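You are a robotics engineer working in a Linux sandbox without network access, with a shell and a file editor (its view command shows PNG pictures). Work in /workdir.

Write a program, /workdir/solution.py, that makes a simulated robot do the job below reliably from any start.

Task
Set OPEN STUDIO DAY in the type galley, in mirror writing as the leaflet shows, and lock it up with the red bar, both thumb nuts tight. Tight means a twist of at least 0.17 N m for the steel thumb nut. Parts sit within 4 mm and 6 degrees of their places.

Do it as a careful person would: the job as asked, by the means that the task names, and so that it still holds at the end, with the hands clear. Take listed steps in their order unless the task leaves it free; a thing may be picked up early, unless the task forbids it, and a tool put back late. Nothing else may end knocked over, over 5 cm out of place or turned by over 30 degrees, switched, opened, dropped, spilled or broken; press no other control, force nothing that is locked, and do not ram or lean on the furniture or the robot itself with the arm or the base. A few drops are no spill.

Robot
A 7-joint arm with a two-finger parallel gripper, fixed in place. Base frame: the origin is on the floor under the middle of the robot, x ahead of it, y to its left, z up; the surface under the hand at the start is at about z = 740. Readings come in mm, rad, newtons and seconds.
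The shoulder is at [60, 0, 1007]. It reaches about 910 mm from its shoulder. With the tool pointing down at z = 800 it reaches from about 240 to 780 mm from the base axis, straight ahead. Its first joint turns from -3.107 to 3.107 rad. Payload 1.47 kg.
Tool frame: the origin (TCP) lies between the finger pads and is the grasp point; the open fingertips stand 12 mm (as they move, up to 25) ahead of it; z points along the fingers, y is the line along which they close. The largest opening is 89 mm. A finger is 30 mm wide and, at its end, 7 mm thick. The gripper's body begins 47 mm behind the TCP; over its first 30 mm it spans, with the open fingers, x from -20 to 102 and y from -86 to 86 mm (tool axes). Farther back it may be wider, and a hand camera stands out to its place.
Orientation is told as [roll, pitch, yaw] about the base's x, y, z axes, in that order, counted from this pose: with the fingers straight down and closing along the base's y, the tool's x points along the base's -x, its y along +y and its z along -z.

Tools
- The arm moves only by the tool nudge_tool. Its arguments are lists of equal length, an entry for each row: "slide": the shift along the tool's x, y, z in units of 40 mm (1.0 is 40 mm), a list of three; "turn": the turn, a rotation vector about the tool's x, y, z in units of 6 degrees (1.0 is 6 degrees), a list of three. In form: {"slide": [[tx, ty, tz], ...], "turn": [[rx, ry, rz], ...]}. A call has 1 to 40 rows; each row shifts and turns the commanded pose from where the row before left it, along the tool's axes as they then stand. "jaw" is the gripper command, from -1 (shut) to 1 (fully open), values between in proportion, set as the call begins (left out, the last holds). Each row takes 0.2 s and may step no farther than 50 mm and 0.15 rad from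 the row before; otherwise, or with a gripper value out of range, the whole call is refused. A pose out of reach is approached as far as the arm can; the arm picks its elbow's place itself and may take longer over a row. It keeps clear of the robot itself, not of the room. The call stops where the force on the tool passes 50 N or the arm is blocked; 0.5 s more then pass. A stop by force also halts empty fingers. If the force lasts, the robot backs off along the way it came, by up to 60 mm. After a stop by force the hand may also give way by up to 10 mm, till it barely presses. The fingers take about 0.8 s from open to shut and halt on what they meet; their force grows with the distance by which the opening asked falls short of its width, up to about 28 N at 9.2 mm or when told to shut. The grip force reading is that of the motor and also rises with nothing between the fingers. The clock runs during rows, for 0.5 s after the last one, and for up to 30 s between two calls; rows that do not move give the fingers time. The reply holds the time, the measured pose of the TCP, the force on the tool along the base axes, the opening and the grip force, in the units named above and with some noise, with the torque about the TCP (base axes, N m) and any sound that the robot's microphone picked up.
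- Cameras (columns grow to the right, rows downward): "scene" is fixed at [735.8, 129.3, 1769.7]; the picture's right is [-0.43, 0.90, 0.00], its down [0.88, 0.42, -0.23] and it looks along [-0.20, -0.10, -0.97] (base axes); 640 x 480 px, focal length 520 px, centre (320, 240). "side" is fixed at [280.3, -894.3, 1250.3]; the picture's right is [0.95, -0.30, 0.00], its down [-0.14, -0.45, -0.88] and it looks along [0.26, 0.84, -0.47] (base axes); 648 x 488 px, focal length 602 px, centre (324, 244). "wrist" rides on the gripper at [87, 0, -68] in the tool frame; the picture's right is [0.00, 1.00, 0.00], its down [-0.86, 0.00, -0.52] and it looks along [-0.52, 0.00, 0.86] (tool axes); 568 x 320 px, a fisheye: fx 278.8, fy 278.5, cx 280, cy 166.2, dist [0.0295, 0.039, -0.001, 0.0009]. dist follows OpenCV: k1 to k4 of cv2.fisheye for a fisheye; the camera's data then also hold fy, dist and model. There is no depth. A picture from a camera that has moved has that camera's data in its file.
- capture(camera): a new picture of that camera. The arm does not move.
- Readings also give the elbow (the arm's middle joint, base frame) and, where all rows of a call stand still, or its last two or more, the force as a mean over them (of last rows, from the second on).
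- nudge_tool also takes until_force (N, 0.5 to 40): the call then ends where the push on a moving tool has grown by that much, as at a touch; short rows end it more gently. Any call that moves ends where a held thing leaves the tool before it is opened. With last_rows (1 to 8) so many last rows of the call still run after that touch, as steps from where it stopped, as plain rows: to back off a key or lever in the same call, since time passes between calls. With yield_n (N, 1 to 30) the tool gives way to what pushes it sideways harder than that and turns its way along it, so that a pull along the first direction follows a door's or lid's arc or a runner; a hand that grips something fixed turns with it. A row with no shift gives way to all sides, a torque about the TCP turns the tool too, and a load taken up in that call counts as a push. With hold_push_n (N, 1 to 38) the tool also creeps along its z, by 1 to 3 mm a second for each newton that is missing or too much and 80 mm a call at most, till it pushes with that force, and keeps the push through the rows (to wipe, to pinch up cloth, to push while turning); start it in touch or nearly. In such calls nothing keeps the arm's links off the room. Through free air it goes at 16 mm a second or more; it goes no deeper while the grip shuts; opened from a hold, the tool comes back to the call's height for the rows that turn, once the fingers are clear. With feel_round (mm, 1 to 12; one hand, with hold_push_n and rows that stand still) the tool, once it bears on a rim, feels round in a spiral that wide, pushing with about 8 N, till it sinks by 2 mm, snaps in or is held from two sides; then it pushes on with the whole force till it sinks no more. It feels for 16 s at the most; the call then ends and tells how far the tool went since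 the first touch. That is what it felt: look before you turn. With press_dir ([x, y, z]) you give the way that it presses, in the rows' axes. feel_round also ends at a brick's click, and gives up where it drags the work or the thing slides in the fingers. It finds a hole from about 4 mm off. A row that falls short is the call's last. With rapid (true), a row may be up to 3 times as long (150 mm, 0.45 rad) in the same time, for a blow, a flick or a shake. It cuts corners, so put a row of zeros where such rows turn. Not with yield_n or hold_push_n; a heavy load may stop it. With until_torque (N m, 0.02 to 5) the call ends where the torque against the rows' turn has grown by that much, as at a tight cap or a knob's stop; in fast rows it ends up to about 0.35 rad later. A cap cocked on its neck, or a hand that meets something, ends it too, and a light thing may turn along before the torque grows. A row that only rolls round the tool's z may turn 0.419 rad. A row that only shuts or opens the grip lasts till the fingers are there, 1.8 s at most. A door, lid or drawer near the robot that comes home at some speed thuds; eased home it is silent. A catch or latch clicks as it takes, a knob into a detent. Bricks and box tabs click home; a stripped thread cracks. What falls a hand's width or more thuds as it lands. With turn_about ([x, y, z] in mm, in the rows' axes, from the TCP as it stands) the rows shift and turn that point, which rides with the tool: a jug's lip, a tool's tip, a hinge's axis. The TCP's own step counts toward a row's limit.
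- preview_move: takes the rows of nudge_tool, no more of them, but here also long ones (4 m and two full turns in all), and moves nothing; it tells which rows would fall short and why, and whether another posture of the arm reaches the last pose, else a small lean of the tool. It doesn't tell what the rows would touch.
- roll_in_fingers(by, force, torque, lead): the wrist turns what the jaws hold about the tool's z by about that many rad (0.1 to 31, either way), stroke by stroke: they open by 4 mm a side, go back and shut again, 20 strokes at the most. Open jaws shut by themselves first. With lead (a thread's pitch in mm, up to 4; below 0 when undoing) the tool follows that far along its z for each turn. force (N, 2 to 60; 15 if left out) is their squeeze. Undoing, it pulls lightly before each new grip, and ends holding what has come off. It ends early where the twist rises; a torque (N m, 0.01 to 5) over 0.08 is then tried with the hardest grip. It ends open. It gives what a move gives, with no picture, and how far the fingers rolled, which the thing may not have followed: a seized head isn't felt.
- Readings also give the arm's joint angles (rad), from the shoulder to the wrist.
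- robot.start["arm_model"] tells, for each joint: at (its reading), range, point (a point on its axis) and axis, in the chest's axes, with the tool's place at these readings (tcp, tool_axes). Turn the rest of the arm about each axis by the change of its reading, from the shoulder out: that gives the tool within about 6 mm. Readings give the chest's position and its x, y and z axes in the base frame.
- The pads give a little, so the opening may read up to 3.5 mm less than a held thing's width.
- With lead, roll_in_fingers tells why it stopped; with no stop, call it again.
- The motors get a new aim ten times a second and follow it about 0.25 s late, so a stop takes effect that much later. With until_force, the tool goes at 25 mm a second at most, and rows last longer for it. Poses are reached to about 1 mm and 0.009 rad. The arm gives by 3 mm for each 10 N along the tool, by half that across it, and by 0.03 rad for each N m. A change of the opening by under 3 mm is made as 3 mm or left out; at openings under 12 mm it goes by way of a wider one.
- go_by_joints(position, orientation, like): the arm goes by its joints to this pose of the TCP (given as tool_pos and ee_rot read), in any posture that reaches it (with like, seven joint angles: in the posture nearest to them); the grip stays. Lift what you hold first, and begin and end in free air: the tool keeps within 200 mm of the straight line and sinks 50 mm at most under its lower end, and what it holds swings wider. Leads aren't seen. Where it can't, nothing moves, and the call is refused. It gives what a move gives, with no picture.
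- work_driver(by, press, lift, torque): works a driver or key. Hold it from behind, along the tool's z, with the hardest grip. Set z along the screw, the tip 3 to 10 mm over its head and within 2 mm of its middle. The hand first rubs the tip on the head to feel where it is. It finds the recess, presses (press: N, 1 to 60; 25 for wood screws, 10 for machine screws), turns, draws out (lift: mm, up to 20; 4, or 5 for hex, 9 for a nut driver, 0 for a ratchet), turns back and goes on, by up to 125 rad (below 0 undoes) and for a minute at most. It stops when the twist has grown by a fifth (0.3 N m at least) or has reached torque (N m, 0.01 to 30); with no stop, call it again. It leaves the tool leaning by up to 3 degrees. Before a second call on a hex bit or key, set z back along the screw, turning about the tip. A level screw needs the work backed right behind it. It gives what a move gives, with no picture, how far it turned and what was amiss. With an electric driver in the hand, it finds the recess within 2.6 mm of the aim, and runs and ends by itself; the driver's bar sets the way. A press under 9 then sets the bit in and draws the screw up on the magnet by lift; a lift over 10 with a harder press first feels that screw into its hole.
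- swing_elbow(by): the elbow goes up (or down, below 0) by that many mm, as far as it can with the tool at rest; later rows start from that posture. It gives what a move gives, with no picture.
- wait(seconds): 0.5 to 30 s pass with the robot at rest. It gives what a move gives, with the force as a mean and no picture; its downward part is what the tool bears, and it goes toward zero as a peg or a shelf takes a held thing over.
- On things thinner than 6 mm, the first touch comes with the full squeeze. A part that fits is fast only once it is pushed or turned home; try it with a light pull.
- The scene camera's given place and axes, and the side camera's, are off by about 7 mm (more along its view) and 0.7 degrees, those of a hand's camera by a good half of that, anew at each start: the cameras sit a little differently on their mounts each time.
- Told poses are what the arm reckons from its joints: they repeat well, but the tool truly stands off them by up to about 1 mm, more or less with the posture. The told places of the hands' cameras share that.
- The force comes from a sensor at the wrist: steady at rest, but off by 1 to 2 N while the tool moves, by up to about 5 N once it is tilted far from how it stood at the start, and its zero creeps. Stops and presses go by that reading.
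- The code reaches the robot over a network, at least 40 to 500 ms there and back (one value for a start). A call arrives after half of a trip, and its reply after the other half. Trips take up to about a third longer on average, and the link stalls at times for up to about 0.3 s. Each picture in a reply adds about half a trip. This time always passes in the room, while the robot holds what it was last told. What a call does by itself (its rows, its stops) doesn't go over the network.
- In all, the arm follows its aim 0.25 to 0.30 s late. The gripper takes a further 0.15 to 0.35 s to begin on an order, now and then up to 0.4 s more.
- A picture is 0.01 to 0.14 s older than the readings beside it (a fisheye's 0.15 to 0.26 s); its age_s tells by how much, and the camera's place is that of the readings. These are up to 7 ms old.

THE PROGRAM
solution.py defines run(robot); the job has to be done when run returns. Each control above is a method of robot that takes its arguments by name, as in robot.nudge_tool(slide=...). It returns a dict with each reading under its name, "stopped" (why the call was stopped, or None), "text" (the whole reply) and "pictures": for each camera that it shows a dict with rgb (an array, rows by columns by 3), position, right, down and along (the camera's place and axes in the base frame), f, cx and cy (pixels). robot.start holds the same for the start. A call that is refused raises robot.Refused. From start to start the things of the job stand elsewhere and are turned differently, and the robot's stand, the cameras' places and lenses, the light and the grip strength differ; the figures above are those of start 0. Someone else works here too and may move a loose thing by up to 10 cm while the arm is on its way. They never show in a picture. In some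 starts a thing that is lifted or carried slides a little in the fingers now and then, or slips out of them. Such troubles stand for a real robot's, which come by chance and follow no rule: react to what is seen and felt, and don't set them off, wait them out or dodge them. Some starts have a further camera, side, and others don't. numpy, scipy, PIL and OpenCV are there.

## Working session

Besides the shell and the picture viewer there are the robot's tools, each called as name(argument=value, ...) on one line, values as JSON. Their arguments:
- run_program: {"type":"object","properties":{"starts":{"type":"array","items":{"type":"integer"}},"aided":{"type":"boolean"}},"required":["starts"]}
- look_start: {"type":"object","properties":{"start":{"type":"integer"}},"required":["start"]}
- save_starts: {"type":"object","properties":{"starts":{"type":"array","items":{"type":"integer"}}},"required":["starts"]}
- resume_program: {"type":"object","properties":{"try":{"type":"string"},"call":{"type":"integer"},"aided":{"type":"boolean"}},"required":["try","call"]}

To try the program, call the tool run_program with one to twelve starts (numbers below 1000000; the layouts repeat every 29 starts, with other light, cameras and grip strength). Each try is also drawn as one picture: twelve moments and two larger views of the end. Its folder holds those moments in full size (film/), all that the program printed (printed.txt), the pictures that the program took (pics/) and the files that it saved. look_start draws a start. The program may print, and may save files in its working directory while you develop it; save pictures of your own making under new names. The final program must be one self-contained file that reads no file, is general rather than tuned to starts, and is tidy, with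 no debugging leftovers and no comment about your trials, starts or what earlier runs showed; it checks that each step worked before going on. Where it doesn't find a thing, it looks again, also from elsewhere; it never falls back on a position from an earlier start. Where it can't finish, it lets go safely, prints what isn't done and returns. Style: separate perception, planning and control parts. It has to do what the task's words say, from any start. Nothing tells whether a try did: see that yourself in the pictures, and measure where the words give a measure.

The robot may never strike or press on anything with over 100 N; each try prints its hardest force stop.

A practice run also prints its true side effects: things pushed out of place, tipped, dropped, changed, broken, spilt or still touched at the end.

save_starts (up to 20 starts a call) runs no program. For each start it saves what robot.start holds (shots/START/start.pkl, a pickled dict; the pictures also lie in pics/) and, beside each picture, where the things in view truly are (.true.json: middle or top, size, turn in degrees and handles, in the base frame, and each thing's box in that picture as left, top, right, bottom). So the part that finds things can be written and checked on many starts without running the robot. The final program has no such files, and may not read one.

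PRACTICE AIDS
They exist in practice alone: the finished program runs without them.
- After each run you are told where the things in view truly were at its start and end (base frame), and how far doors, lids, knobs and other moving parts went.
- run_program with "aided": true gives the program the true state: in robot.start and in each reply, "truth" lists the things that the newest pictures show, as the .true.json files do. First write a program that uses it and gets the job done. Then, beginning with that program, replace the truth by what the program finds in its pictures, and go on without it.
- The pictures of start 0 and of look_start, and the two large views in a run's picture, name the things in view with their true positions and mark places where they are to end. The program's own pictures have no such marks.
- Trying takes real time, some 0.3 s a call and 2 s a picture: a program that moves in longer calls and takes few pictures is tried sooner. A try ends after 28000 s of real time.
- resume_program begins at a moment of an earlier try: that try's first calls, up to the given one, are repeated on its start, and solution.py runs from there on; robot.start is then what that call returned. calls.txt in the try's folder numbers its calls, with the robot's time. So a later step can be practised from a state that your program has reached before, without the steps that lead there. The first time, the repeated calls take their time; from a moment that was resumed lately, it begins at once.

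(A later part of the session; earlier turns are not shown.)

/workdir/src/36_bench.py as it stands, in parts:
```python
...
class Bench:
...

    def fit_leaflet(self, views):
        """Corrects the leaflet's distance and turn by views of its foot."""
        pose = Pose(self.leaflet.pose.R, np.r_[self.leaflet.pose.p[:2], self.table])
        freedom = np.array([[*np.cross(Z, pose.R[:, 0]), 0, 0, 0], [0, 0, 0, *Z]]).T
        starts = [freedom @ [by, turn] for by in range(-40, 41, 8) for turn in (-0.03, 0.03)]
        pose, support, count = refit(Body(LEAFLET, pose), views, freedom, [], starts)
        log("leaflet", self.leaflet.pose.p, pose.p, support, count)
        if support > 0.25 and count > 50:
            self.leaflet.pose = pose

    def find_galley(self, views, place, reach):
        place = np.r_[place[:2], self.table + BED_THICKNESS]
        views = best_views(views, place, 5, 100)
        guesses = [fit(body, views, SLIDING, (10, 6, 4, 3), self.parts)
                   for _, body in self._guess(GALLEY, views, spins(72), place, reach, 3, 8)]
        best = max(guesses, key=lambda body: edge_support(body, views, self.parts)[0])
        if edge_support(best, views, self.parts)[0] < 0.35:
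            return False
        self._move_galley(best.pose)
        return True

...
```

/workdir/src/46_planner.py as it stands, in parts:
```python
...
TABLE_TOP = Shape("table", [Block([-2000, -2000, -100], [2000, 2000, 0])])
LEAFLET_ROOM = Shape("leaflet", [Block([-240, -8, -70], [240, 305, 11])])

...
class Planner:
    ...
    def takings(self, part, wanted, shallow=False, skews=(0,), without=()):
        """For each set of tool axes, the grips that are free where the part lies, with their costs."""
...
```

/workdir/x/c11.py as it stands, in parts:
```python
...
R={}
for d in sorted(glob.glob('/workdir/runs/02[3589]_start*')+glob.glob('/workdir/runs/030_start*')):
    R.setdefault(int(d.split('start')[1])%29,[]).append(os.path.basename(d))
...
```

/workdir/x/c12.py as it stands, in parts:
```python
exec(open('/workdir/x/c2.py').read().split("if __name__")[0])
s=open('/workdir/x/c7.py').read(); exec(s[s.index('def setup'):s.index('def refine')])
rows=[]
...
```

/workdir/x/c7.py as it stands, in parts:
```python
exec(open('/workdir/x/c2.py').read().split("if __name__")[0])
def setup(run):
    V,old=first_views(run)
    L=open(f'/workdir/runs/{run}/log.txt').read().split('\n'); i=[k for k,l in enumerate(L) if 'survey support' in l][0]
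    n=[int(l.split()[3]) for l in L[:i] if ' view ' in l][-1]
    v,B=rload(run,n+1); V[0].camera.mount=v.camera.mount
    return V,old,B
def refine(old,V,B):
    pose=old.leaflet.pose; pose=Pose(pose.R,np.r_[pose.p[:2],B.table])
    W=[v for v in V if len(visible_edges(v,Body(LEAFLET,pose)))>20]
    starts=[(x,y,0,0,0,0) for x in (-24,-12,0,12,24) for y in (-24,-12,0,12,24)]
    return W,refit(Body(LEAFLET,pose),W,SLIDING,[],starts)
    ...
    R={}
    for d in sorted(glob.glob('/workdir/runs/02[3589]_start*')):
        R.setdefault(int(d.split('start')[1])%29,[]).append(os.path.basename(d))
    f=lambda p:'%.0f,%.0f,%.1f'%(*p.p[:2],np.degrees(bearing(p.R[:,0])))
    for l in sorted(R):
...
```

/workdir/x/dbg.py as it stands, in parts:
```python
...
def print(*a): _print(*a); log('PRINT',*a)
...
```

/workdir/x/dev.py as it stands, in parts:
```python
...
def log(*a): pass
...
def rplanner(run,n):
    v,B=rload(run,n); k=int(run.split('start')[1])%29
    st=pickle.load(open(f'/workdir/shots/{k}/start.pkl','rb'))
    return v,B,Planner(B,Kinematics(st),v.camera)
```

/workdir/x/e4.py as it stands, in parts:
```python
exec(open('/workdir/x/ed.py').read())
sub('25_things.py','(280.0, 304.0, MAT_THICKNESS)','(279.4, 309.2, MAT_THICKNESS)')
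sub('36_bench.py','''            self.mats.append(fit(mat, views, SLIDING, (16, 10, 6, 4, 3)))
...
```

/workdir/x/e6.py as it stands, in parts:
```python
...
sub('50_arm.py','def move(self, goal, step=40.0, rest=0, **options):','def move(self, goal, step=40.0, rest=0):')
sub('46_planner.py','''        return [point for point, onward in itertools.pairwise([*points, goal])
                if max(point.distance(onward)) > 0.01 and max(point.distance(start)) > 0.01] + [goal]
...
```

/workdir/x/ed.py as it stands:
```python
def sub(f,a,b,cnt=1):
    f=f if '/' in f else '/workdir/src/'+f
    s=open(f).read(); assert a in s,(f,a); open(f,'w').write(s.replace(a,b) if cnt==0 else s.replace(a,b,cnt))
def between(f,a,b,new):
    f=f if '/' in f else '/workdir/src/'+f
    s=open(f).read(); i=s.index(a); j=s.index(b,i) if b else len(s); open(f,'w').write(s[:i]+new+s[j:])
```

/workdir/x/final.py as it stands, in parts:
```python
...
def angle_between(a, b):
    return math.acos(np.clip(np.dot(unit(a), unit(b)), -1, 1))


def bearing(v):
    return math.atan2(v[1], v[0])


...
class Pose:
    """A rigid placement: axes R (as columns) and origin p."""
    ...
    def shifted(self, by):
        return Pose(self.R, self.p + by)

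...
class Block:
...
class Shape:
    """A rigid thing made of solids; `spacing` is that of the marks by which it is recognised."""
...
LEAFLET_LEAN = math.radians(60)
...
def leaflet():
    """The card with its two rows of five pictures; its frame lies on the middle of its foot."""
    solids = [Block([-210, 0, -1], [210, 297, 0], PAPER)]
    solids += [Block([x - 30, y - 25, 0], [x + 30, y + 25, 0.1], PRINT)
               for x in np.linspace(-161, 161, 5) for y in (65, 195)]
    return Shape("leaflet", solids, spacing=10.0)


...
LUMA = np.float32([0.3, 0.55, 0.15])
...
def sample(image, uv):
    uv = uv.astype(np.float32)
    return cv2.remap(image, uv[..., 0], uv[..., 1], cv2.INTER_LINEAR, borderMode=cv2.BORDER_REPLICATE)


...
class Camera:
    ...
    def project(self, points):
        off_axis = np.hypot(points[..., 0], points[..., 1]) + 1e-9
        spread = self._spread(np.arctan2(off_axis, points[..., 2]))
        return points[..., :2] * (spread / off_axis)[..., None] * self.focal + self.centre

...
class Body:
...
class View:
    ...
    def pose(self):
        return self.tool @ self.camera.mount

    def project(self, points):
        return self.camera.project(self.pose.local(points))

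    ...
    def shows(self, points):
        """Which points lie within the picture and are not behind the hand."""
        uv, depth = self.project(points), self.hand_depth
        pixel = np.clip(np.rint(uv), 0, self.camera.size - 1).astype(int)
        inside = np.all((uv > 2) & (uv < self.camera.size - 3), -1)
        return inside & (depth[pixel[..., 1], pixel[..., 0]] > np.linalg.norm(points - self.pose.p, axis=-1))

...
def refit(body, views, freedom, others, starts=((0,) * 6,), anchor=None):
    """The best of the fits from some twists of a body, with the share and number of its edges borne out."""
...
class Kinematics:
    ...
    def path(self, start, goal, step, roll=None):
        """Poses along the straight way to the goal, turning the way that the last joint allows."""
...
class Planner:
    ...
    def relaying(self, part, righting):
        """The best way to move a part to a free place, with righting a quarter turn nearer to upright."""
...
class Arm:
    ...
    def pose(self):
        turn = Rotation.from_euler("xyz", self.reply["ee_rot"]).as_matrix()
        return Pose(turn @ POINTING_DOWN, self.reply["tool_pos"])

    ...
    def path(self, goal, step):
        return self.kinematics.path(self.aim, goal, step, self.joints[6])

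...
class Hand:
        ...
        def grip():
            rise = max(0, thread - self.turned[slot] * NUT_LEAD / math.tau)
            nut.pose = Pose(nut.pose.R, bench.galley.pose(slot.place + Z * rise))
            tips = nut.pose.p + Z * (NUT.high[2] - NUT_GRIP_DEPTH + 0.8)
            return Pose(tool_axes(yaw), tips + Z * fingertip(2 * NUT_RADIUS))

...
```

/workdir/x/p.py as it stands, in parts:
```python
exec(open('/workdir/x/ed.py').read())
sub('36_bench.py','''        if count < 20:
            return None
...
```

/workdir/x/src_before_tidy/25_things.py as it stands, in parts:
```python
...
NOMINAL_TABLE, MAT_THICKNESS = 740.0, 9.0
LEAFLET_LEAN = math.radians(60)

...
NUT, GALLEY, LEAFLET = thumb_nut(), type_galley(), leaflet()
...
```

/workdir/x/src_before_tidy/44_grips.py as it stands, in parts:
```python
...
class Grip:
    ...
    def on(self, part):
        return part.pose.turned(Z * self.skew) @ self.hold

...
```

View /workdir/x/o.png

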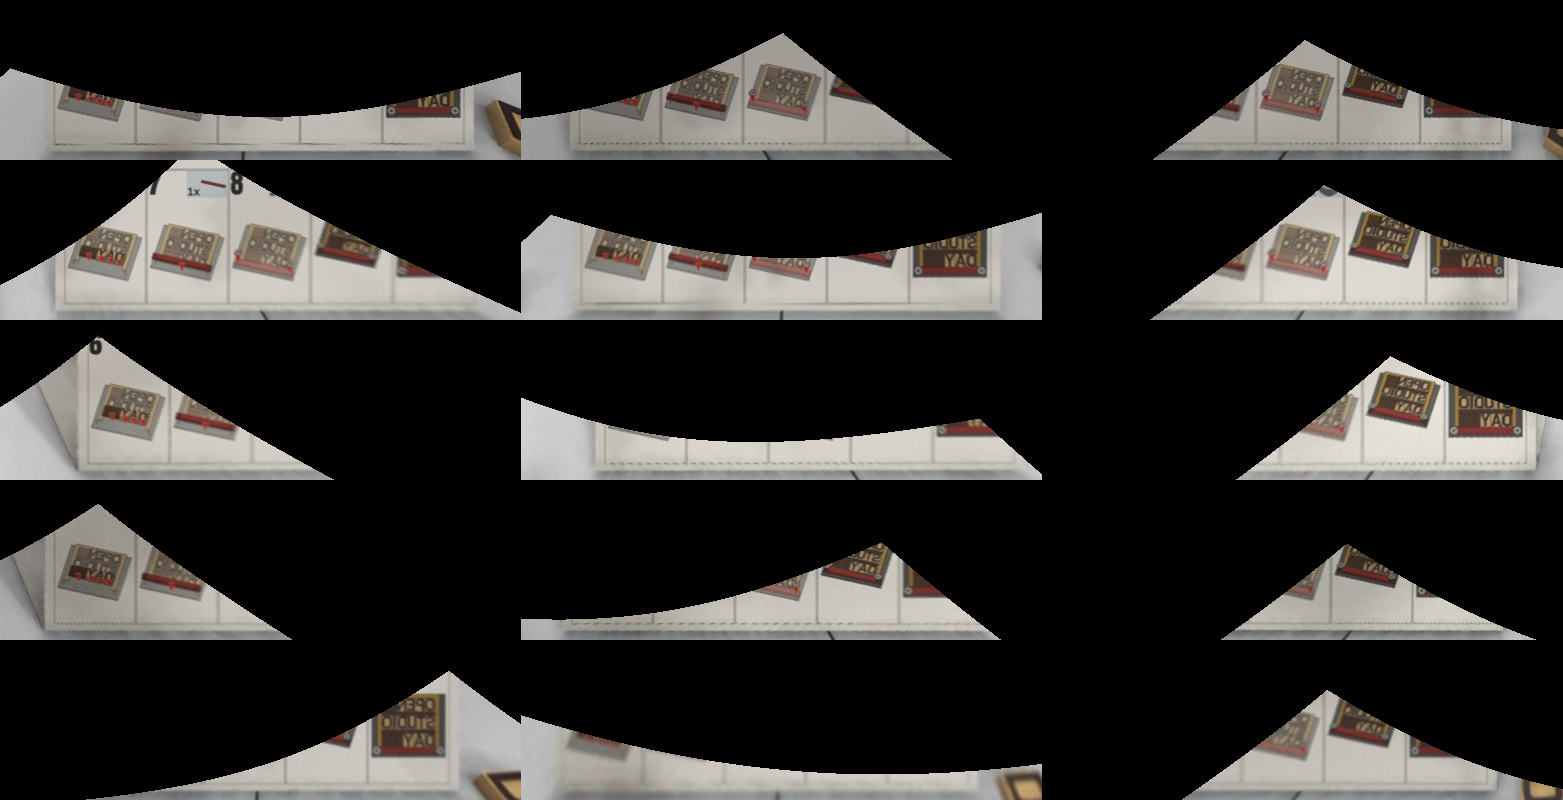

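```bash
cd /workdir && cat > x/c13.py <<'E'
exec(open('/workdir/x/c2.py').read().split("if __name__")[0])
s=open('/workdir/x/c7.py').read(); exec(s[s.index('def setup'):s.index('def refine')])
R={}
for d in sorted(glob.glob('/workdir/runs/02[3589]_start*')+glob.glob('/workdir/runs/030_start*')):
    R.setdefault(int(d.split('start')[1])%29,[]).append(os.path.basename(d))
def side_shift(pose,views,pitch=82.2):
    shifts=np.arange(-40.,41)
    lines=np.array([[x,y,0] for x in np.linspace(-2.5,2.5,6)*pitch for y in range(12,31,3)])
    darkness=np.zeros(len(shifts)); n=0
    for view in views:
        points=pose(lines+shifts[:,None,None]*X)
        left,line,right=(sample(view.colour,view.project(points+pose.R[:,0]*by))@LUMA for by in (-4,0,4))
        sh=view.shows(points)
        darkness+=np.sum(sh*np.clip((np.minimum(left,right)-line)/(line+10),0,0.1),1); n+=sh[40].sum()
    return shifts,darkness,n
for l in sorted(R):
    row=[]
    for run in R[l]:
        try: V,old,B=setup(run)
        except Exception as e: continue
        B.leaflet=old.leaflet; B.fit_leaflet(V); L=B.leaflet.pose
        sh,d,n=side_shift(L,V); b=d.argmax(); sec=d[np.abs(sh-sh[b])>4].max()
        best=max(np.arange(80,84.1,.25),key=lambda p:side_shift(L,V,p)[1].max())
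        row.append('%.0f,%.0f'%tuple(L(X*sh[b])[:2])+' (%+.0f %.1f/%.1f p%.1f)'%(sh[b],d[b],sec,best))
    print(l,' | '.join(row),flush=True)
E
python x/c13.py
```

```text
0 786,-75 (+8 2.6/2.3 p82.8) | 788,-75 (+10 2.6/2.4 p83.0)
1 736,-145 (+4 3.7/2.5 p82.2) | 735,-134 (-5 2.6/2.6 p80.0)
2 625,373 (+8 4.9/2.6 p81.8) | 629,381 (-9 7.3/2.8 p82.0) | 625,373 (+3 4.8/3.1 p80.2) | 624,373 (+4 6.2/3.7 p81.8)
3 735,-84 (-19 3.2/2.1 p82.2) | 735,-85 (+4 2.5/2.0 p83.5) | 733,-87 (-10 2.5/1.9 p83.5)
4 718,111 (+1 4.3/3.3 p81.2)
5 842,57 (+1 3.2/2.2 p80.2) | 842,58 (+5 3.3/1.7 p80.2)
6 785,-88 (+3 3.8/2.5 p81.0)
7 785,-39 (+10 2.7/2.4 p80.0)
8 774,-87 (-6 3.7/2.7 p81.2)
9 514,525 (+17 2.7/2.6 p80.2) | 513,535 (-16 1.7/1.4 p84.0)
10 792,-93 (+16 2.3/2.3 p80.0)
11 818,-39 (-1 5.2/3.5 p81.5) | 819,-40 (-1 4.0/3.5 p82.0)
12 742,82 (+20 1.6/1.2 p83.5) | 735,86 (+21 3.0/2.4 p80.0)
13 681,-72 (-25 2.6/1.9 p83.5)
14 678,-40 (+8 1.7/1.7 p84.0)
15 790,11 (+0 3.3/1.7 p80.0)
16 782,-37 (+0 3.0/2.3 p83.5) | 782,-35 (-8 4.0/2.4 p82.8) | 782,-36 (+7 3.2/2.2 p80.5) | 781,-36 (-11 4.1/2.6 p82.2)
17 685,-29 (-20 2.6/2.1 p80.5) | 685,-28 (-17 2.9/2.5 p80.0)
18 790,-131 (-3 2.9/2.7 p80.0)
19 684,-34 (-5 3.3/1.9 p83.0) | 685,-39 (-12 3.4/3.4 p82.8) | 685,-36 (-18 3.1/2.4 p82.5)
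20 743,-25 (+9 5.0/3.0 p81.5) | 742,-31 (+3 3.4/2.8 p80.0) | 742,-27 (-10 2.9/1.9 p83.2)
21 771,10 (+4 4.0/2.9 p81.5) | 771,10 (+0 4.6/3.1 p81.0)
22 745,80 (+4 2.8/2.2 p80.0) | 757,68 (+23 2.1/1.5 p80.2) | 744,74 (-1 2.4/2.3 p80.0)
23 785,-41 (-1 3.1/2.7 p83.0)
24 715,28 (-24 3.1/3.1 p81.0) | 715,23 (+23 4.2/3.7 p81.2)
25 687,-11 (-16 3.0/2.3 p80.2)
26 673,2 (+9 2.5/1.8 p81.5) | 673,-0 (+1 3.1/1.4 p81.0)
27 683,156 (-2 3.9/2.3 p81.5)
28 685,-84 (-15 2.6/1.7 p83.5) | 685,-84 (-25 2.7/2.4 p83.0)
```

```bash
cd /workdir && cat > x/c14.py <<'E'
exec(open('/workdir/x/c2.py').read().split("if __name__")[0])
s=open('/workdir/x/c7.py').read(); exec(s[s.index('def setup'):s.index('def refine')])
R={}
for d in sorted(glob.glob('/workdir/runs/02[3589]_start*')+glob.glob('/workdir/runs/030_start*')):
    R.setdefault(int(d.split('start')[1])%29,[]).append(os.path.basename(d))
out={}
for l in sorted(R):
    for run in R[l]:
        try: V,old,B=setup(run)
        except Exception as e: continue
        B.leaflet=old.leaflet; B.fit_leaflet(V); L=B.leaflet.pose
        x,y=np.meshgrid(np.arange(-270,271,1.),np.arange(0,80,1.)); P=L(np.stack([x,y,0*x],-1))
        out[l,run]=(L.R,L.p,[((sample(v.colour,v.project(P))@LUMA).astype('float16'),v.shows(P)) for v in V if v.shows(P).any()])
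pickle.dump(out,open('/workdir/x/strips.pkl','wb'))
rows=[]
for (l,run),(R_,p,S) in out.items():
    tot=np.zeros(541-10)
    for g,sh in S:
        g=np.log(g[13:30].astype(float)+10).mean(0); ok=sh[13:30].all(0)
        r=np.minimum(g[:-10],g[10:])-g[5:-5]; tot+=np.clip(r,0,0.1)*(ok[:-10]&ok[10:])
    row=np.tile(np.clip(255-tot*900,0,255),(12,1)).astype('uint8'); row=cv2.resize(row,None,fx=2,fy=1); cv2.putText(row,str(l),(0,10),0,0.4,0,1); rows.append(row)
cv2.imwrite('/workdir/x/o.png',np.vstack(rows))
E
python x/c14.py
```

```text
(no output)
```

View /workdir/x/o.png

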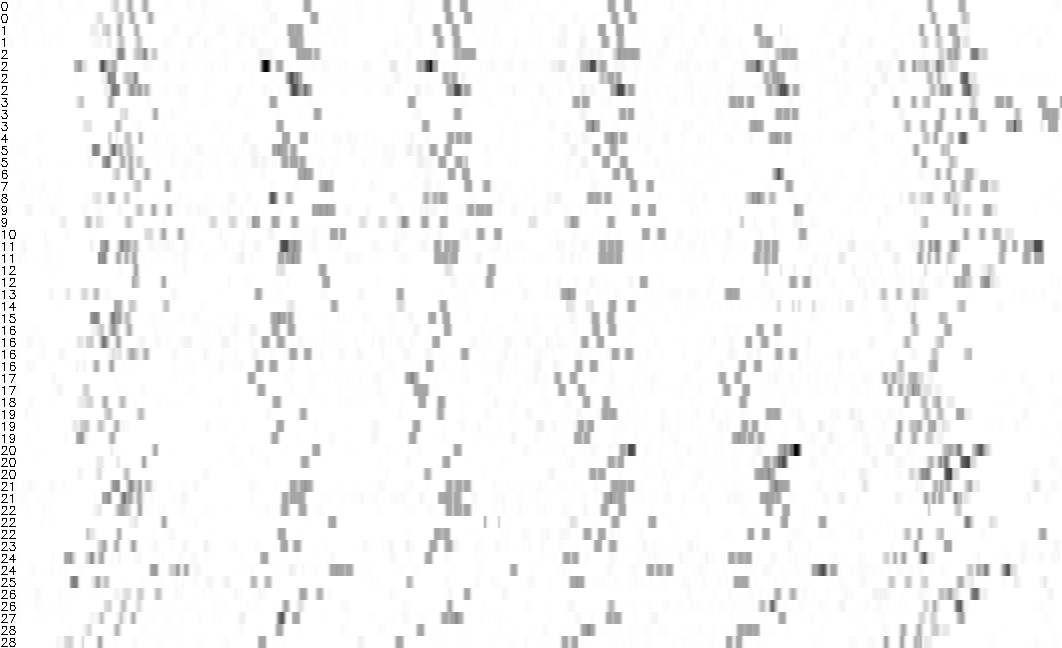

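```bash
cd /workdir && cat > x/c15.py <<'E'
exec(open('/workdir/x/c2.py').read().split("if __name__")[0])
s=open('/workdir/x/c7.py').read(); exec(s[s.index('def setup'):s.index('def refine')])
R={}
for d in sorted(glob.glob('/workdir/runs/02[3589]_start*')+glob.glob('/workdir/runs/030_start*')):
    R.setdefault(int(d.split('start')[1])%29,[]).append(os.path.basename(d))
def ruling(pose,views,pitch=82):
    x,y=np.meshgrid(np.arange(-260,261.),np.arange(14,29,2.)); S=[]
    for z in DZ:
        points=pose(np.stack([x,y,0*x+z],-1)); tot=np.zeros(521-10)
        for v in views:
            ok=v.shows(points).all(0)
            if not ok.any(): continue
            g=np.log(sample(v.colour,v.project(points))@LUMA+10).mean(0)
            tot+=np.clip(np.minimum(g[:-10],g[10:])-g[5:-5],0,0.1)*(ok[:-10]&ok[10:])
        S.append(sum(tot[255+k+DX] for k in (-205,-123,-41,41,123,205)))
    return np.array(S)
DX=np.arange(-45,46); DZ=np.arange(-16,17,2)
for l in sorted(R):
    row=[]
    for run in R[l]:
        try: V,old,B=setup(run)
        except Exception as e: continue
        B.leaflet=old.leaflet; B.fit_leaflet(V); L=B.leaflet.pose
        S=ruling(L,V); i,j=np.unravel_index(S.argmax(),S.shape); sec=S[:,np.abs(DX-DX[j])>8].max()
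        p=L([DX[j],-DZ[i]/math.tan(LEAFLET_LEAN),DZ[i]])
        row.append('%.0f,%.0f'%tuple(p[:2])+' (%+.0f z%+d %.2f/%.2f)'%(DX[j],DZ[i],S.max(),sec))
    print(l,' | '.join(row),flush=True)
E
python x/c15.py
```

```text
0 778,-70 (+2 z+6 0.46/0.28) | 781,-72 (+6 z+6 0.51/0.21)
1 729,-139 (-2 z+6 0.60/0.29) | 728,-139 (+0 z+6 0.53/0.24)
2 623,369 (+9 z+4 0.87/0.32) | 625,378 (-10 z+4 1.39/0.38) | 621,370 (+3 z+4 0.83/0.37) | 621,370 (+4 z+4 1.09/0.39)
3 728,-87 (-16 z+6 0.59/0.25) | 731,-89 (+8 z+4 0.59/0.30) | 731,-87 (-10 z+2 0.58/0.26)
4 713,108 (+4 z+4 0.84/0.35)
5 836,61 (-4 z+4 0.75/0.34) | 837,61 (+1 z+4 0.67/0.35)
6 781,-90 (+5 z+4 0.78/0.36)
7 778,-44 (+15 z+6 0.60/0.28)
8 769,-86 (-7 z+4 0.80/0.38)
9 510,522 (+16 z+4 0.67/0.25) | 509,523 (-10 z+10 0.67/0.24)
10 785,-97 (+20 z+6 0.57/0.27)
11 814,-40 (+0 z+4 0.83/0.38) | 814,-40 (-1 z+4 0.84/0.39)
12 733,89 (+13 z+8 0.30/0.21) | 731,94 (+13 z+4 0.49/0.40)
13 679,-75 (-22 z+2 0.56/0.26)
14 667,-38 (+6 z+10 0.65/0.27)
15 787,12 (-2 z+2 0.61/0.35)
16 777,-34 (-3 z+4 0.59/0.30) | 779,-35 (-8 z+2 0.59/0.35) | 777,-35 (+6 z+4 0.56/0.31) | 774,-33 (-14 z+6 0.57/0.31)
17 680,-27 (-22 z+4 0.64/0.27) | 678,-27 (-18 z+6 0.55/0.30)
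18 783,-125 (-9 z+6 0.49/0.30)
19 682,-37 (-2 z+2 0.53/0.28) | 683,-38 (-13 z+2 0.59/0.31) | 680,-39 (-15 z+4 0.66/0.30)
20 741,-23 (+8 z+2 1.02/0.36) | 737,-30 (+3 z+4 0.77/0.34) | 739,-30 (-7 z+2 0.63/0.28)
21 766,9 (+5 z+4 0.85/0.35) | 766,10 (+0 z+4 0.88/0.36)
22 738,82 (+1 z+6 0.65/0.35) | 744,79 (+11 z+10 0.67/0.34) | 736,82 (-9 z+6 0.55/0.34)
23 778,-38 (-4 z+6 0.50/0.28)
24 711,23 (-19 z+4 0.61/0.46) | 708,22 (+24 z+6 0.87/0.50)
25 684,-10 (-17 z+2 0.57/0.31)
26 669,6 (+5 z+4 0.41/0.33) | 668,2 (-1 z+4 0.46/0.28)
27 678,153 (+1 z+4 0.80/0.26)
28 683,-87 (-12 z+2 0.56/0.25) | 680,-88 (-21 z+4 0.60/0.29)
```

```bash
cd /workdir && cat x/ed.py; cat src/42_clearance.py | sed -n '/^def tightness/,/^$/p;/^def clearance/,/^def /p' ; cat > x/c9.py <<'E'
exec(open('/workdir/x/dev.py').read())
v,B,P=rplanner('029_start156',92)
D=[p for p in B.parts if p.name=='D' and not p.slot][0]
L0=Pose(B.leaflet.pose.R,np.r_[814,-40,B.leaflet.pose.p[2]])
for room in ((213,8,4),(215,8,5),(218,8,6),(222,8,6)):
    LEAFLET_ROOM=Shape("leaflet",[Block([-room[0],-room[1],-70],[room[0],305,room[2]])])
    for sh in (-4,0,4,8):
        B.leaflet.pose=L0@Pose(None,X*sh)
        t=P.relaying(D,0)
        print(room,sh,t and (float(round(t.cost,2)),t.grip.hold.p,int(np.degrees(angle_between(t.grip.on(D).R[:,2],-Z)))))
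E
python x/c9.py; cat src/44_grips.py
```

```text
def sub(f,a,b,cnt=1):
    f=f if '/' in f else '/workdir/src/'+f
    s=open(f).read(); assert a in s,(f,a); open(f,'w').write(s.replace(a,b) if cnt==0 else s.replace(a,b,cnt))
def between(f,a,b,new):
    f=f if '/' in f else '/workdir/src/'+f
    s=open(f).read(); i=s.index(a); j=s.index(b,i) if b else len(s); open(f,'w').write(s[:i]+new+s[j:])
def clearance(rig, poses, obstacles):
    """For each pose, the least gap between the obstacles and the bodies that ride on it."""
    least = np.full(len(poses), AMPLE)
    if not obstacles or not poses:
        return least
    (R, centre, half), (fixed_R, fixed_centre, fixed_half) = boxes(rig), boxes(obstacles)
    turns, places = np.array([pose.R for pose in poses]), np.array([pose.p for pose in poses])
    R, centre = turns[:, None] @ R, centre @ turns.transpose(0, 2, 1) + places[:, None]
    extent, fixed_extent = dot(np.abs(R), half[:, None]), dot(np.abs(fixed_R), fixed_half[:, None])
    near = np.abs(centre[:, :, None] - fixed_centre) < extent[:, :, None] + fixed_extent + AMPLE
    n, m, k = np.nonzero(near.all(-1))
    inward = R[n, m].transpose(0, 2, 1)
    offset = dot(inward, (fixed_centre[k] - centre[n, m])[:, None])
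    np.minimum.at(least, n, box_gaps(inward @ fixed_R[k], offset, half[m], fixed_half[k]))
    return least


def room_round(points, bodies):
(213, 8, 4) -4 (3.41, array([ 0.  , 26.53, 21.94]), 30)
(213, 8, 4) 0 (3.41, array([ 0.  , 26.53, 21.94]), 30)
(213, 8, 4) 4 (3.58, array([ 0.  , 25.23, 22.69]), 30)
(213, 8, 4) 8 (3.16, array([ 0.  , 11.66, 26.19]), 30)
(215, 8, 5) -4 (4.06, array([ 0.  , 26.53, 21.94]), 30)
(215, 8, 5) 0 (4.06, array([ 0.  , 26.53, 21.94]), 30)
(215, 8, 5) 4 (2.4, array([ 0.  , 15.18, 23.3 ]), 30)
(215, 8, 5) 8 None
(218, 8, 6) -4 (2.35, array([ 0.  , 17.23, 23.85]), 30)
(218, 8, 6) 0 (2.37, array([ 0.  , 15.93, 24.6 ]), 30)
(218, 8, 6) 4 None
(218, 8, 6) 8 None
(222, 8, 6) -4 (2.37, array([ 0.  , 15.93, 24.6 ]), 30)
(222, 8, 6) 0 None
(222, 8, 6) 4 None
(222, 8, 6) 8 None
# =============================================================================
# Planning: grips
# =============================================================================

STEEPEST_PITCH, STEEPEST_ROLL = math.radians(62), math.radians(38)


@dataclass(eq=False)
class Grip:
    """A way to hold a part: the tool's pose in the part's frame.

    With a skew the hand comes down turned by that much; the part turns to it, or is held by two corners.
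    """
    hold: Pose
    width: float
    depth: float = 0.0
    cost: float = 0.0
    skew: float = 0.0

    def on(self, part):
        return part.pose.turned(Z * self.skew) @ self.hold

    def span(self, part):
        """How wide the part is between the fingers before they shut."""
        return np.ptp(part.corners @ self.on(part).R[:, 1]) if self.skew else self.width


def spin_choices(shape):
    """The turns that make no odds to a part."""
    return spins(12) if shape is NUT else symmetries(shape)


def grip_axes(part):
    """Tool axes, in the part's frame, that close on two opposite faces and come from above."""
    up = part.pose.R[2]
    if part.shape is NUT:
        closings = spins(12, first=bearing(up) + math.pi / 2) @ X
    else:
        closings = [side * way for way, size in zip(np.eye(3), part.shape.size) for side in (1, -1) if size < 70]
    for closing in closings:
        if abs(closing @ up) < math.sin(STEEPEST_ROLL):
            square = Z if abs(closing[2]) < 0.5 else X
            for pitch in np.arange(36) * math.tau / 36:
                approach = rotation(closing * pitch) @ square
                if -approach @ up > math.cos(STEEPEST_PITCH):
                    yield np.array([np.cross(closing, approach), closing, approach]).T


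def grips_along(shape, axes, shallow):
    """The grips with these tool axes in which the pads cover enough of the part, the firmest first."""
    body, closing = shape.solids[0], axes[:, 1]
    if shape is NUT:
        width, area, pad = 2 * NUT_RADIUS, 20 * NUT_HEAD, 12
        asides = [0] if abs(axes[2, 2]) > 0.999 else np.arange(-9, 10, 3)
        marks = np.outer(spaced(body.low[2], body.high[2], 0.3), Z)
    else:
        width, pad = shape.size @ np.abs(closing), 15
        area = np.prod(body.high - body.low) / ((body.high - body.low) @ np.abs(closing))
        asides = np.arange(-44, 45, 4) if shape.radius > 60 else np.arange(-12, 13, 1.5)
        grid = [[0] if abs(closing[i]) > 0.5 else spaced(body.low[i], body.high[i], 0.75) for i in range(3)]
        marks = np.stack(np.meshgrid(*grid), -1).reshape(-1, 3)
    across, _, deep = (marks @ axes).T
    depths, grips = np.r_[[4.3] if shallow else [], np.arange(6.5, 23, 1.5)], []
    for aside in asides:
        between = deep[np.abs(across - aside) < pad]
        for depth in depths if len(between) else []:
            tip = between.min() + depth
            covered = area * np.sum(between < tip) / len(marks)
            if covered > 90 and tip < between.max() + 6:
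                hold = Pose(axes, axes @ [aside, 0, tip - fingertip(width)])
                grips.append(Grip(hold, width, depth, 120 / min(covered, 330) + abs(aside) / 30))
    return sorted(grips, key=lambda grip: grip.cost)


def tightness(gap):
    """The cost of passing something this closely."""
    return np.where(gap > 0.9, 1.2 / np.maximum(gap, 0.9) ** 1.5, np.inf)
```

```bash
cd /workdir && cat > /tmp/e.py <<'E'
exec(open('/workdir/x/ed.py').read())
between('36_bench.py','    def fit_leaflet(self, views):','    def find_galley','''    def fit_leaflet(self, views):
        """Corrects the leaflet's pose by views of its foot: first by its edges, then by its ruled lines."""
        pose = Pose(self.leaflet.pose.R, np.r_[self.leaflet.pose.p[:2], self.table])
        along, ahead = pose.R[:, 0], np.cross(Z, pose.R[:, 0])
        freedom = np.array([[*ahead, 0, 0, 0], [0, 0, 0, *Z]]).T
        starts = [freedom @ [by, turn] for by in range(-40, 41, 8) for turn in (-0.03, 0.03)]
        fitted, support, count = refit(Body(LEAFLET, pose), views, freedom, [], starts)
        log("leaflet", self.leaflet.pose.p, fitted.p, support, count)
        pose = fitted if support > 0.25 and count > 50 else pose
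        trials = [pose.shifted(ahead * by) for by in range(-18, 19, 2)]
        (darkness, aside), best = max(((ruling_match(trial, views), trial) for trial in trials), key=lambda t: t[0])
        log("ruling", darkness, aside, best.p)
        self.leaflet.pose = best @ Pose(None, X * aside) if darkness > 0.25 else pose

''')
sub('36_bench.py','''        along, ahead = pose.R[:, 0], np.cross(Z, pose.R[:, 0])
''','''        ahead = np.cross(Z, pose.R[:, 0])
''')
sub('36_bench.py','''@dataclass(eq=False)
class Reading:''','''def ruling_match(leaflet_pose, views):
    """How dark the lines between the leaflet's panels show at the best shift to the side, and that shift."""
    across, shifts = np.arange(-260, 261), np.arange(-40, 41)
    strip = leaflet_pose(np.stack(np.meshgrid(across, range(14, 29, 2), [0]), -1)[:, :, 0])
    darkness = np.zeros(len(across))
    for view in views:
        grey, shown = np.log(sample(view.colour, view.project(strip)) @ LUMA + 10).mean(0), view.shows(strip).all(0)
        darkness[5:-5] += np.clip(np.minimum(grey[:-10], grey[10:]) - grey[5:-5], 0, 0.1) * (shown[:-10] & shown[10:])
    return max(zip(sum(darkness[line + shifts - across[0]] for line in LEAFLET_LINES), shifts))


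@dataclass(eq=False)
class Reading:''')
sub('25_things.py','LEAFLET_LEAN = math.radians(60)','LEAFLET_LEAN, LEAFLET_LINES = math.radians(60), range(-205, 206, 82)')
sub('46_planner.py','Block([-240, -8, -70], [240, 305, 11])','Block([-214, -8, -75], [214, 305, 5])')
E
python /tmp/e.py; cat > x/c16.py <<'E'
exec(open('/workdir/x/c2.py').read().split("if __name__")[0])
s=open('/workdir/x/c7.py').read(); exec(s[s.index('def setup'):s.index('def refine')])
R={}
for d in sorted(glob.glob('/workdir/runs/02[3589]_start*')+glob.glob('/workdir/runs/030_start*')):
    R.setdefault(int(d.split('start')[1])%29,[]).append(os.path.basename(d))
out=[]
def log(*a): out.append(a)
for l in sorted(R):
    row=[]
    for run in R[l]:
        try: V,old,B=setup(run)
        except Exception as e: continue
        t=time.process_time(); B.leaflet=old.leaflet; B.fit_leaflet(V); L=B.leaflet.pose
        row.append('%.0f,%.0f,%.1f (%.2f)'%(*L.p[:2],np.degrees(bearing(L.R[:,0])),out[-1][1]))
    print(l,' | '.join(row),'%.1fs'%(time.process_time()-t),flush=True)
E
python x/c16.py; cat > x/c9.py <<'E'
exec(open('/workdir/x/dev.py').read())
v,B,P=rplanner('029_start156',92)
D=[p for p in B.parts if p.name=='D' and not p.slot][0]
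L0=Pose(B.leaflet.pose.R,np.r_[814,-40,B.leaflet.pose.p[2]])
for sh in (-4,0,4,8,16):
    B.leaflet.pose=L0@Pose(None,X*sh)
    for skew in (0,.26,-.26,.45,-.45,.62,-.62):
        G=list(P.takings(D,lambda a:True,True,{skew}))
        print(sh,skew,[(float(round(g[0].cost,1)),int(g[0].width),int(np.degrees(angle_between(g[0].on(D).R[:,2],-Z))),int(120/max(1e-3,g[0].cost))) [:3] for g in G]) if G else None
E
python x/c9.py
```

```text
0 779,-72,-87.2 (0.50) | 782,-72,-87.2 (0.50) 1.3s
1 730,-139,-89.9 (0.61) | 731,-138,-90.0 (0.57) 1.5s
2 623,369,-44.9 (0.91) | 626,378,-44.2 (1.42) | 622,370,-44.8 (0.79) | 622,370,-44.9 (1.10) 1.6s
3 729,-88,-89.9 (0.64) | 731,-88,-90.1 (0.60) | 731,-87,-89.6 (0.58) 1.3s
4 712,108,-92.4 (0.83) 1.5s
5 837,61,-81.8 (0.75) | 837,61,-81.8 (0.63) 1.5s
6 781,-91,-89.9 (0.72) 1.5s
7 779,-42,-90.1 (0.56) 1.7s
8 770,-86,-88.9 (0.79) 1.4s
9 510,521,-45.2 (0.71) | 509,523,-45.2 (0.68) 1.4s
10 786,-98,-89.6 (0.59) 1.6s
11 814,-40,-89.6 (0.94) | 815,-40,-89.6 (0.81) 1.5s
12 736,86,-92.9 (0.40) | 732,94,-93.2 (0.58) 1.5s
13 679,-75,-89.6 (0.57) 1.5s
14 668,-39,-89.6 (0.81) 1.6s
15 785,15,-82.6 (0.60) 1.4s
16 780,-35,-86.1 (0.64) | 780,-36,-86.1 (0.66) | 778,-35,-86.1 (0.69) | 777,-35,-86.2 (0.67) 1.4s
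17 681,-26,-89.9 (0.60) | 679,-25,-90.0 (0.58) 1.2s
18 784,-124,-88.8 (0.47) 1.4s
19 680,-38,-90.1 (0.58) | 681,-37,-89.9 (0.76) | 681,-39,-90.1 (0.70) 1.4s
20 742,-23,-98.8 (0.96) | 738,-29,-99.0 (0.91) | 740,-30,-98.9 (0.60) 1.2s
21 767,9,-89.3 (0.81) | 767,9,-89.2 (0.93) 1.5s
22 741,80,-85.2 (0.64) | 744,79,-85.0 (0.46) | 737,82,-85.1 (0.58) 1.4s
23 781,-37,-89.9 (0.48) 1.5s
24 709,23,-91.1 (0.63) | 709,22,-91.3 (0.87) 1.4s
25 685,-10,-89.2 (0.57) 1.2s
26 667,4,-93.8 (0.41) | 669,2,-93.8 (0.49) 1.2s
27 679,154,-91.5 (0.82) 1.6s
28 683,-87,-89.9 (0.55) | 681,-87,-90.1 (0.61) 1.4s
-4 0 [(3.3, 30, 30), (4.0, 30, 30)]
-4 0.26 [(1.4, 30, 30), (3.0, 30, 39), (2.3, 30, 30)]
-4 0.45 [(1.5, 30, 30), (1.6, 30, 30), (1.9, 30, 39)]
-4 0.62 [(1.5, 30, 39), (2.5, 30, 49)]
0 0 [(3.3, 30, 30), (4.0, 30, 30)]
0 0.26 [(1.6, 30, 30), (2.5, 30, 30)]
0 0.45 [(1.5, 30, 30), (1.6, 30, 30), (1.9, 30, 39)]
0 0.62 [(1.5, 30, 39), (2.5, 30, 49)]
4 0.26 [(1.6, 30, 30), (2.5, 30, 30)]
4 0.45 [(1.5, 30, 30), (1.6, 30, 30), (1.9, 30, 39)]
4 0.62 [(1.5, 30, 39), (2.5, 30, 49)]
8 0.45 [(3.9, 30, 39)]
8 0.62 [(2.4, 30, 39), (2.7, 30, 49)]
```

```bash
cd /workdir && cat runs/034_start248/printed.txt; cat src/54_hand.py
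```

```text
Setback: the red bar does not go over the studs.
Setback: the red bar does not go over the studs.
The forme is set and locked up.
# =============================================================================
# Control: handling the parts
# =============================================================================

HOVER, LEAST_DEPTH = 29.0, 5.0
TOUCH, SIDE_PUSH, PUSH = 3.0, 2.7, 3.5
NUT_TORQUE, LEAST_NUT_TORQUE, NUT_LEAD, NUT_TURNING = 0.26, 0.21, 1.0, 50.0


class Hand:
    """Takes, carries, sets and pushes parts, and checks each step by sight and touch."""

    def __init__(self, arm, scout):
        self.arm, self.scout, self.bench, self.planner = arm, scout, scout.bench, scout.planner
        self.part = self.grip = None
        self.turned = collections.defaultdict(float)

    # ---- taking and carrying

    def take(self, part, grip):
        arm, planner = self.arm, self.planner
        opening = grip.span(part) + 2 * (planner.taking_spread(part, grip) or TAKING_SPREAD)
        expected = part.pose
        planner.failed_takings.append(grip.on(part))
        self.scout.fly(grip.on(part) @ Pose(None, -STANDOFF * Z), opening)
        if not self.bench.confirm(part, [self.scout.look()]):
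            self._lose(part, f"the {part.name} is not where it was")
        if length(part.pose.p - expected.p) > 5 or planner.taking_spread(part, grip) is None:
            raise Setback(f"the {part.name} has shifted")
        goal = grip.on(part)
        arm.move(goal @ Pose(None, -(STANDOFF - 12) * Z), step=8)
        if not arm.feel(goal, TOUCH + 1, step=3):
            log("touched", grip.depth, goal.local(arm.pose.p))
            if grip.depth + goal.local(arm.pose.p)[2] < LEAST_DEPTH:
                self._withdraw()
                self._lose(part, "the fingers met something on the way down")
            arm.move(goal @ Pose(None, Z * (goal.local(arm.pose.p)[2] - 1)))
        hold = grip.hold @ goal.inverse() @ arm.pose
        arm.set_opening(0)
        log("gripped", part.name, arm.opening, grip.width, arm.force, hold.p)
        if not grip.width - 3.1 < arm.opening < grip.span(part) + 2.1:
            arm.set_opening(max(opening, arm.opening + 5))
            self._withdraw()
            self._lose(part, f"the fingers did not close on the {part.name} as they should")
        planner.failed_takings.clear()
        skew = np.interp(arm.opening, [grip.width, grip.span(part)], [0, grip.skew])
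        hold = Pose(rotation(part.pose.R[2] * skew)) @ self._centred(hold, grip.hold)
        self.part, self.grip = part, Grip(hold, arm.opening)
        self._track()

    @staticmethod
    def _centred(hold, planned):
        """The hold once the closing fingers have squared the part and drawn it to their middle."""
        R = rotation_between(hold.R[:, 1], planned.R[:, 1]) @ hold.R
        return Pose(R, hold.p - R[:, 1] * (hold.p @ R[:, 1]))

    def _come_down(self, goal):
        if not self.arm.feel(goal, TOUCH + 1, step=3):
            self._withdraw()
            raise Setback("the fingers met something on the way down", goal.p)

    def _withdraw(self):
        self.arm.move(self.arm.aim @ Pose(None, -STANDOFF * Z), step=10, rest=1)

    def _lose(self, part, why):
        """Forgets a part, so that it is searched for anew."""
        self.part = None
        self.bench.parts.remove(part)
        raise Setback(why, part.pose.p)

    def _track(self):
        """Moves the model of the held part with the tool, or gives it up if it has left the fingers."""
        self.part.pose = self.arm.pose @ self.grip.hold.inverse()
        if self.arm.opening < self.grip.width - 3 or "left the tool" in (self.arm.reply["stopped"] or ""):
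            self._lose(self.part, f"the {self.part.name} slipped out")

    def carry(self, goal):
        """Takes the held part to a pose; a nut, which would roll if it fell, keeps away from the table's edge."""
        rig = [*bare_hand(self.grip.width), Body(self.part.shape, self.grip.hold.inverse())]
        for pose in self.planner.way_inland(self.arm.aim, rig, [self.part]) if self.part.shape is NUT else []:
            self._move(pose, step=12)
        route = self.planner.route(self.arm.aim, goal @ self.grip.hold, rig, [self.part])
        for pose in route:
            self._move(pose, step=12 if length((pose.p - self.arm.aim.p)[:2]) < 1 else 30, rest=pose is route[-1])

    def _move(self, pose, **options):
        try:
            self.arm.move(pose, **options)
        finally:
            self._track()

    def _feel(self, shift, force=TOUCH, step=2.0):
        """Shifts the held part unless it touches something. True if it went all the way."""
        free = self.arm.feel(self.arm.aim.shifted(shift), force, step)
        self._track()
        return free

    def look_in_hand(self):
        """Measures how the part now sits in the fingers. Gives the view, or None if it shows no such part."""
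        view = self.scout.look()
        pose = self.bench.held_pose(self.part, view)
        if pose is None:
            return None
        self.part.pose, self.grip.hold = pose, pose.inverse() @ view.tool
        return view

    def release(self, spread):
        self.arm.set_opening(self.grip.width + 2 * spread + 0.6)
        self.part = None
        self._withdraw()

    # ---- laying a part down

    def lay_down(self, goal):
        """Lays the held part down on the bench, and finds it again there."""
        above = goal.shifted(Z * 12)
        self.carry(above)
        rig = bare_hand(self.grip.width, 5)
        if self.look_in_hand() and clearance(rig, [goal @ self.grip.hold], self.planner.obstacles([self.part]))[0] > 0:
            self._move(above @ self.grip.hold, step=10)
        self._put(20)

    def tip_over(self, goal):
        """Lays the held part over a mat's edge and opens just so far that it rolls a quarter turn."""
        self.carry(goal.shifted(Z * 12))
        self.look_in_hand()
        self.arm.settle(goal.shifted(Z * 3) @ self.grip.hold, self.grip.hold.local(self.part.shape.corners), TOUCH, 0.8)
        self._put(8, ROLLING_SPREAD)

    def let_go(self):
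        """Frees the hand of what it holds, on a free place if there is one."""
        plan = self.planner.laying(self.part, [self.grip], self.planner.free_spots(self.part), 2)
        if plan:
            self.lay_down(plan.goal)
        else:
            self._put(120)

    def _put(self, reach, spread=5):
        part = self.part
        self._feel(-Z * reach)
        self.release(spread)
        self.bench.parts.remove(part)
        self.scout.search(part.pose.p)

    # ---- setting a part in the galley

    def _over(self, turn, place, height):
        """The held part's pose with its foot at a height over a place in the galley."""
        return self.bench.galley.pose @ Pose(turn, np.r_[place[:2], height + self.part.shape.high[2]])

    def _height(self):
        """How high the held part's foot is over the galley's bed."""
        return self.bench.galley.pose.local(self.part.pose.p)[2] - self.part.shape.high[2]

    def _sight(self, slot, turn):
        """Looks afresh at the held part and the galley under it. Gives how much higher than planned to let go."""
        name, view = self.part.name, self.look_in_hand()
        if not view:
            raise Setback(f"the {name} does not sit in the fingers as it should")
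        if self.bench.track_galley([view]) is False:
            raise Setback("the galley has been moved", self.bench.galley.pose.p)
        room = functools.partial(self.planner.setting_room, self.part, slot, turn, [self.grip])
        lift = np.clip(1.2 - room()[0], 0, 5 if slot.shape is BAR else 2)
        log("room", room()[0], room(lift)[0])
        if room(lift)[0] < -0.3:
            raise Setback(f"the {name} has slid too far in the fingers")
        return lift

    def _descend(self, turn, place, start, end, exact=False):
        """Lowers the held part over a place from one height to another. True if it touched nothing."""
        tool = self._over(turn, place, start) @ self.grip.hold
        if not exact:
            self._move(tool, step=8)
        elif not self.arm.settle(tool, self.grip.hold.local(self.part.shape.corners), TOUCH):
            self._track()
            return False
        return self._feel(Z * (end - start), step=1.5 if exact else 2.0)

    def _rise(self, height):
        self._move(self.arm.aim.shifted(Z * (height - self._height())), step=8, rest=1)

    def _pack(self, reach):
        """Pushes the held part sideways against what stands to its right."""
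        right = self.bench.galley.pose.R[:, 0]
        self._feel(right * reach, SIDE_PUSH, step=0.6)
        log("packed", self.bench.galley.pose.local(self.part.pose.p), self.arm.force, self.arm.reply["stopped"])
        self._move(self.arm.aim.shifted(right * ((self.arm.pose.p - self.arm.aim.p) @ right - 0.8)))

    def _seat(self, part, slot, place, turn):
        part.slot, part.flat, part.pose = slot, True, self.bench.galley.pose @ Pose(turn, place)

    def set_type(self, slot, turn):
        """Sets a letter, quad or reglet a little short of its line, close against what stands to its right."""
        part, bench = self.part, self.bench
        self.carry(self._over(turn, self.planner.landing(slot)[0], HOVER))
        for attempt in range(6):
            self._sight(slot, turn)
            place, gap = self.planner.landing(slot)
            if slot.shape is REGLET:
                aside = 0.9 * (-1) ** attempt * ((attempt + 1) // 2)
                self._descend(turn, place + X * aside, WALL_HEIGHT + 2.5, -3, exact=True)
            else:
                aside = SIDE_GAP + 0.7 * attempt
                if self._descend(turn, place + X * (gap - aside), HOVER, WALL_HEIGHT + 3 if slot.ends_line else 2):
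                    self._pack(aside + 1.5 + 2 * max(0, 1.2 - gap))
                    self._feel(-Z * (self._height() + 3), step=1.5)
            log("down", part.name, self._height(), bench.galley.pose.local(part.pose.p) - place, gap, self.arm.reply["stopped"])
            if self._height() < 3:
                break
            self._rise(HOVER)
        else:
            raise Setback(f"the {part.name} does not go down into the galley")
        place[:2] = bench.galley.pose.local(part.pose.p)[:2]
        self.release(RELEASE_SPREAD)
        self._seat(part, slot, place, turn)
        view = self.scout.look()
        bench.track_galley([view])
        self.scout.check_set_parts([view], [other for other in bench.set_parts if other.slot.line == slot.line])
        log("set", part.name, *(self.bench.offset(part) if part.slot and part in self.bench.parts else ["LOST"]))

    def set_bar(self, slot, turn):
        """Threads the bar over both studs, and lets it slide down them."""
        part = self.part
        self.carry(self._over(turn, slot.place, HOVER))
        for aside in [np.zeros(3), *ring(4) * 0.8, *ring(6) * 1.5]:
            drop = BAR_DROP + self._sight(slot, turn)
            self._descend(turn, slot.place + aside, STUD_HEIGHT + 2.5, drop, exact=True)
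            log("thread", self._height(), self.bench.galley.pose.local(self.part.pose.p) - slot.place, self.arm.reply["stopped"])
            if self._height() < drop + 2:
                break
            self._rise(HOVER)
        else:
            raise Setback("the red bar does not go over the studs")
        self.release(RELEASE_SPREAD)
        self._seat(part, slot, slot.place, turn)

    def set_nut(self, slot):
        """Sets the held nut on its stud and gives it a first turn."""
        part, (yaw, stroke) = self.part, self.planner.free_arc(slot)
        self.carry(self._over(self._upright(yaw), slot.place, HOVER))
        self._sight(slot, self._upright(yaw))
        turn = self._upright(yaw)
        if self._askew():
            raise Setback("the nut sits askew in the fingers")
        self._descend(turn, slot.place, STUD_HEIGHT + 3, STUD_HEIGHT - 4, exact=True)
        log("nut down", self._height(), self.bench.galley.pose.local(self.part.pose.p) - slot.place, self.grip.hold.p, self.arm.reply["stopped"])
        if not self.look_in_hand() or self._askew():
            self._rise(HOVER)
            raise Setback("the nut has tipped in the fingers")
        self.part = None
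        self._seat(part, slot, slot.place + Z * (STUD_HEIGHT - BAR.size[2]), turn)
        self.turned[slot] = self.arm.roll(stroke, force=15, torque=NUT_TORQUE, lead=NUT_LEAD)

    def _askew(self):
        """Whether the held nut is too far off the tool's axis to be screwed on."""
        log("askew?", self.grip.hold.inverse().p, angle_between(self.grip.hold.R[:, 2], -Z))
        return length(self.grip.hold.inverse().p[:2]) > 2.2 or angle_between(self.grip.hold.R[:, 2], -Z) > 0.12

    def _upright(self, yaw):
        """The held nut's axes in the galley's frame when it stands upright and the tool has a yaw."""
        turn = self.bench.galley.pose.R.T @ tool_axes(yaw) @ self.grip.hold.R.T
        return rotation_between(turn[:, 2], Z) @ turn

    def tighten(self, nut):
        """Turns a nut down its stud, stroke by stroke, until the wrist feels the twist asked for."""
        arm, bench, slot = self.arm, self.bench, nut.slot
        (yaw, stroke), thread = self.planner.free_arc(slot), STUD_HEIGHT - BAR.size[2]

        def grip():
            rise = max(0, thread - self.turned[slot] * NUT_LEAD / math.tau)
            nut.pose = Pose(nut.pose.R, bench.galley.pose(slot.place + Z * rise))
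            tips = nut.pose.p + Z * (NUT.high[2] - NUT_GRIP_DEPTH + 0.8)
            return Pose(tool_axes(yaw), tips + Z * fingertip(2 * NUT_RADIUS))

        self.scout.fly(grip().shifted(Z * 30), 2 * NUT_RADIUS + 13)
        view = self.scout.look()
        in_sight = bench.track_galley([view]) is not False and bench.confirm(nut, [view])
        if not in_sight or length(bench.offset(nut)[0][:2]) > 3:
            self.turned[slot] = 0.0
            self._lose(nut, "the nut is not on its stud")
        self._come_down(grip())
        for _ in range(math.ceil(NUT_TURNING / stroke)):
            torque = NUT_TORQUE if self.turned[slot] < NUT_TURNING else LEAST_NUT_TORQUE
            self.turned[slot] += arm.roll(stroke, force=15, torque=torque, lead=NUT_LEAD)
            log("rolled", self.turned[slot], arm.reply["strokes"], arm.reply["stopped"], self.bench.galley.pose.local(arm.pose.p), arm.joints[6], arm.opening)
            if arm.reply["stopped"]:
                nut.home = "torque asked for" in arm.reply["stopped"]
                break
            arm.spin(-((yaw - yaw_and_lean(arm.aim.R)[0] + 1) % math.tau - 1))
            arm.move(grip(), rest=1)
        grip()
        self._withdraw()

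    # ---- pushing lines home

    def close_up(self, part):
        """Pushes a set part, and the line behind it, up to the head. Gives by how much it fell short."""
        arm, bench, stroke = self.arm, self.bench, self.planner.closing_stroke(part)
        if not stroke:
            raise Setback("there is no room for the fingers", part.pose.p)
        self.scout.fly(stroke.start.shifted(Z * 28), stroke.opening)
        self._come_down(stroke.start)
        end, way = stroke.end, bench.galley.pose.R[:, 1]
        if (end.p - arm.aim.p) @ way < 7 or arm.feel(end.shifted(-6 * way), PUSH):
            arm.feel(end, PUSH, step=0.6)
        short = max(0, (end.p - arm.pose.p) @ way - OVERTRAVEL)
        log("pushed", part.name, (end.p - arm.pose.p) @ way - OVERTRAVEL, arm.force, arm.reply["stopped"])
        arm.move(arm.aim.shifted(-4 * way), step=4)
        for other in bench.set_parts:
            if other is part or other.slot.line < part.slot.line:
                other.pose = other.pose.shifted(way * max(0, -bench.offset(other)[0][1] - short))
        return short
```

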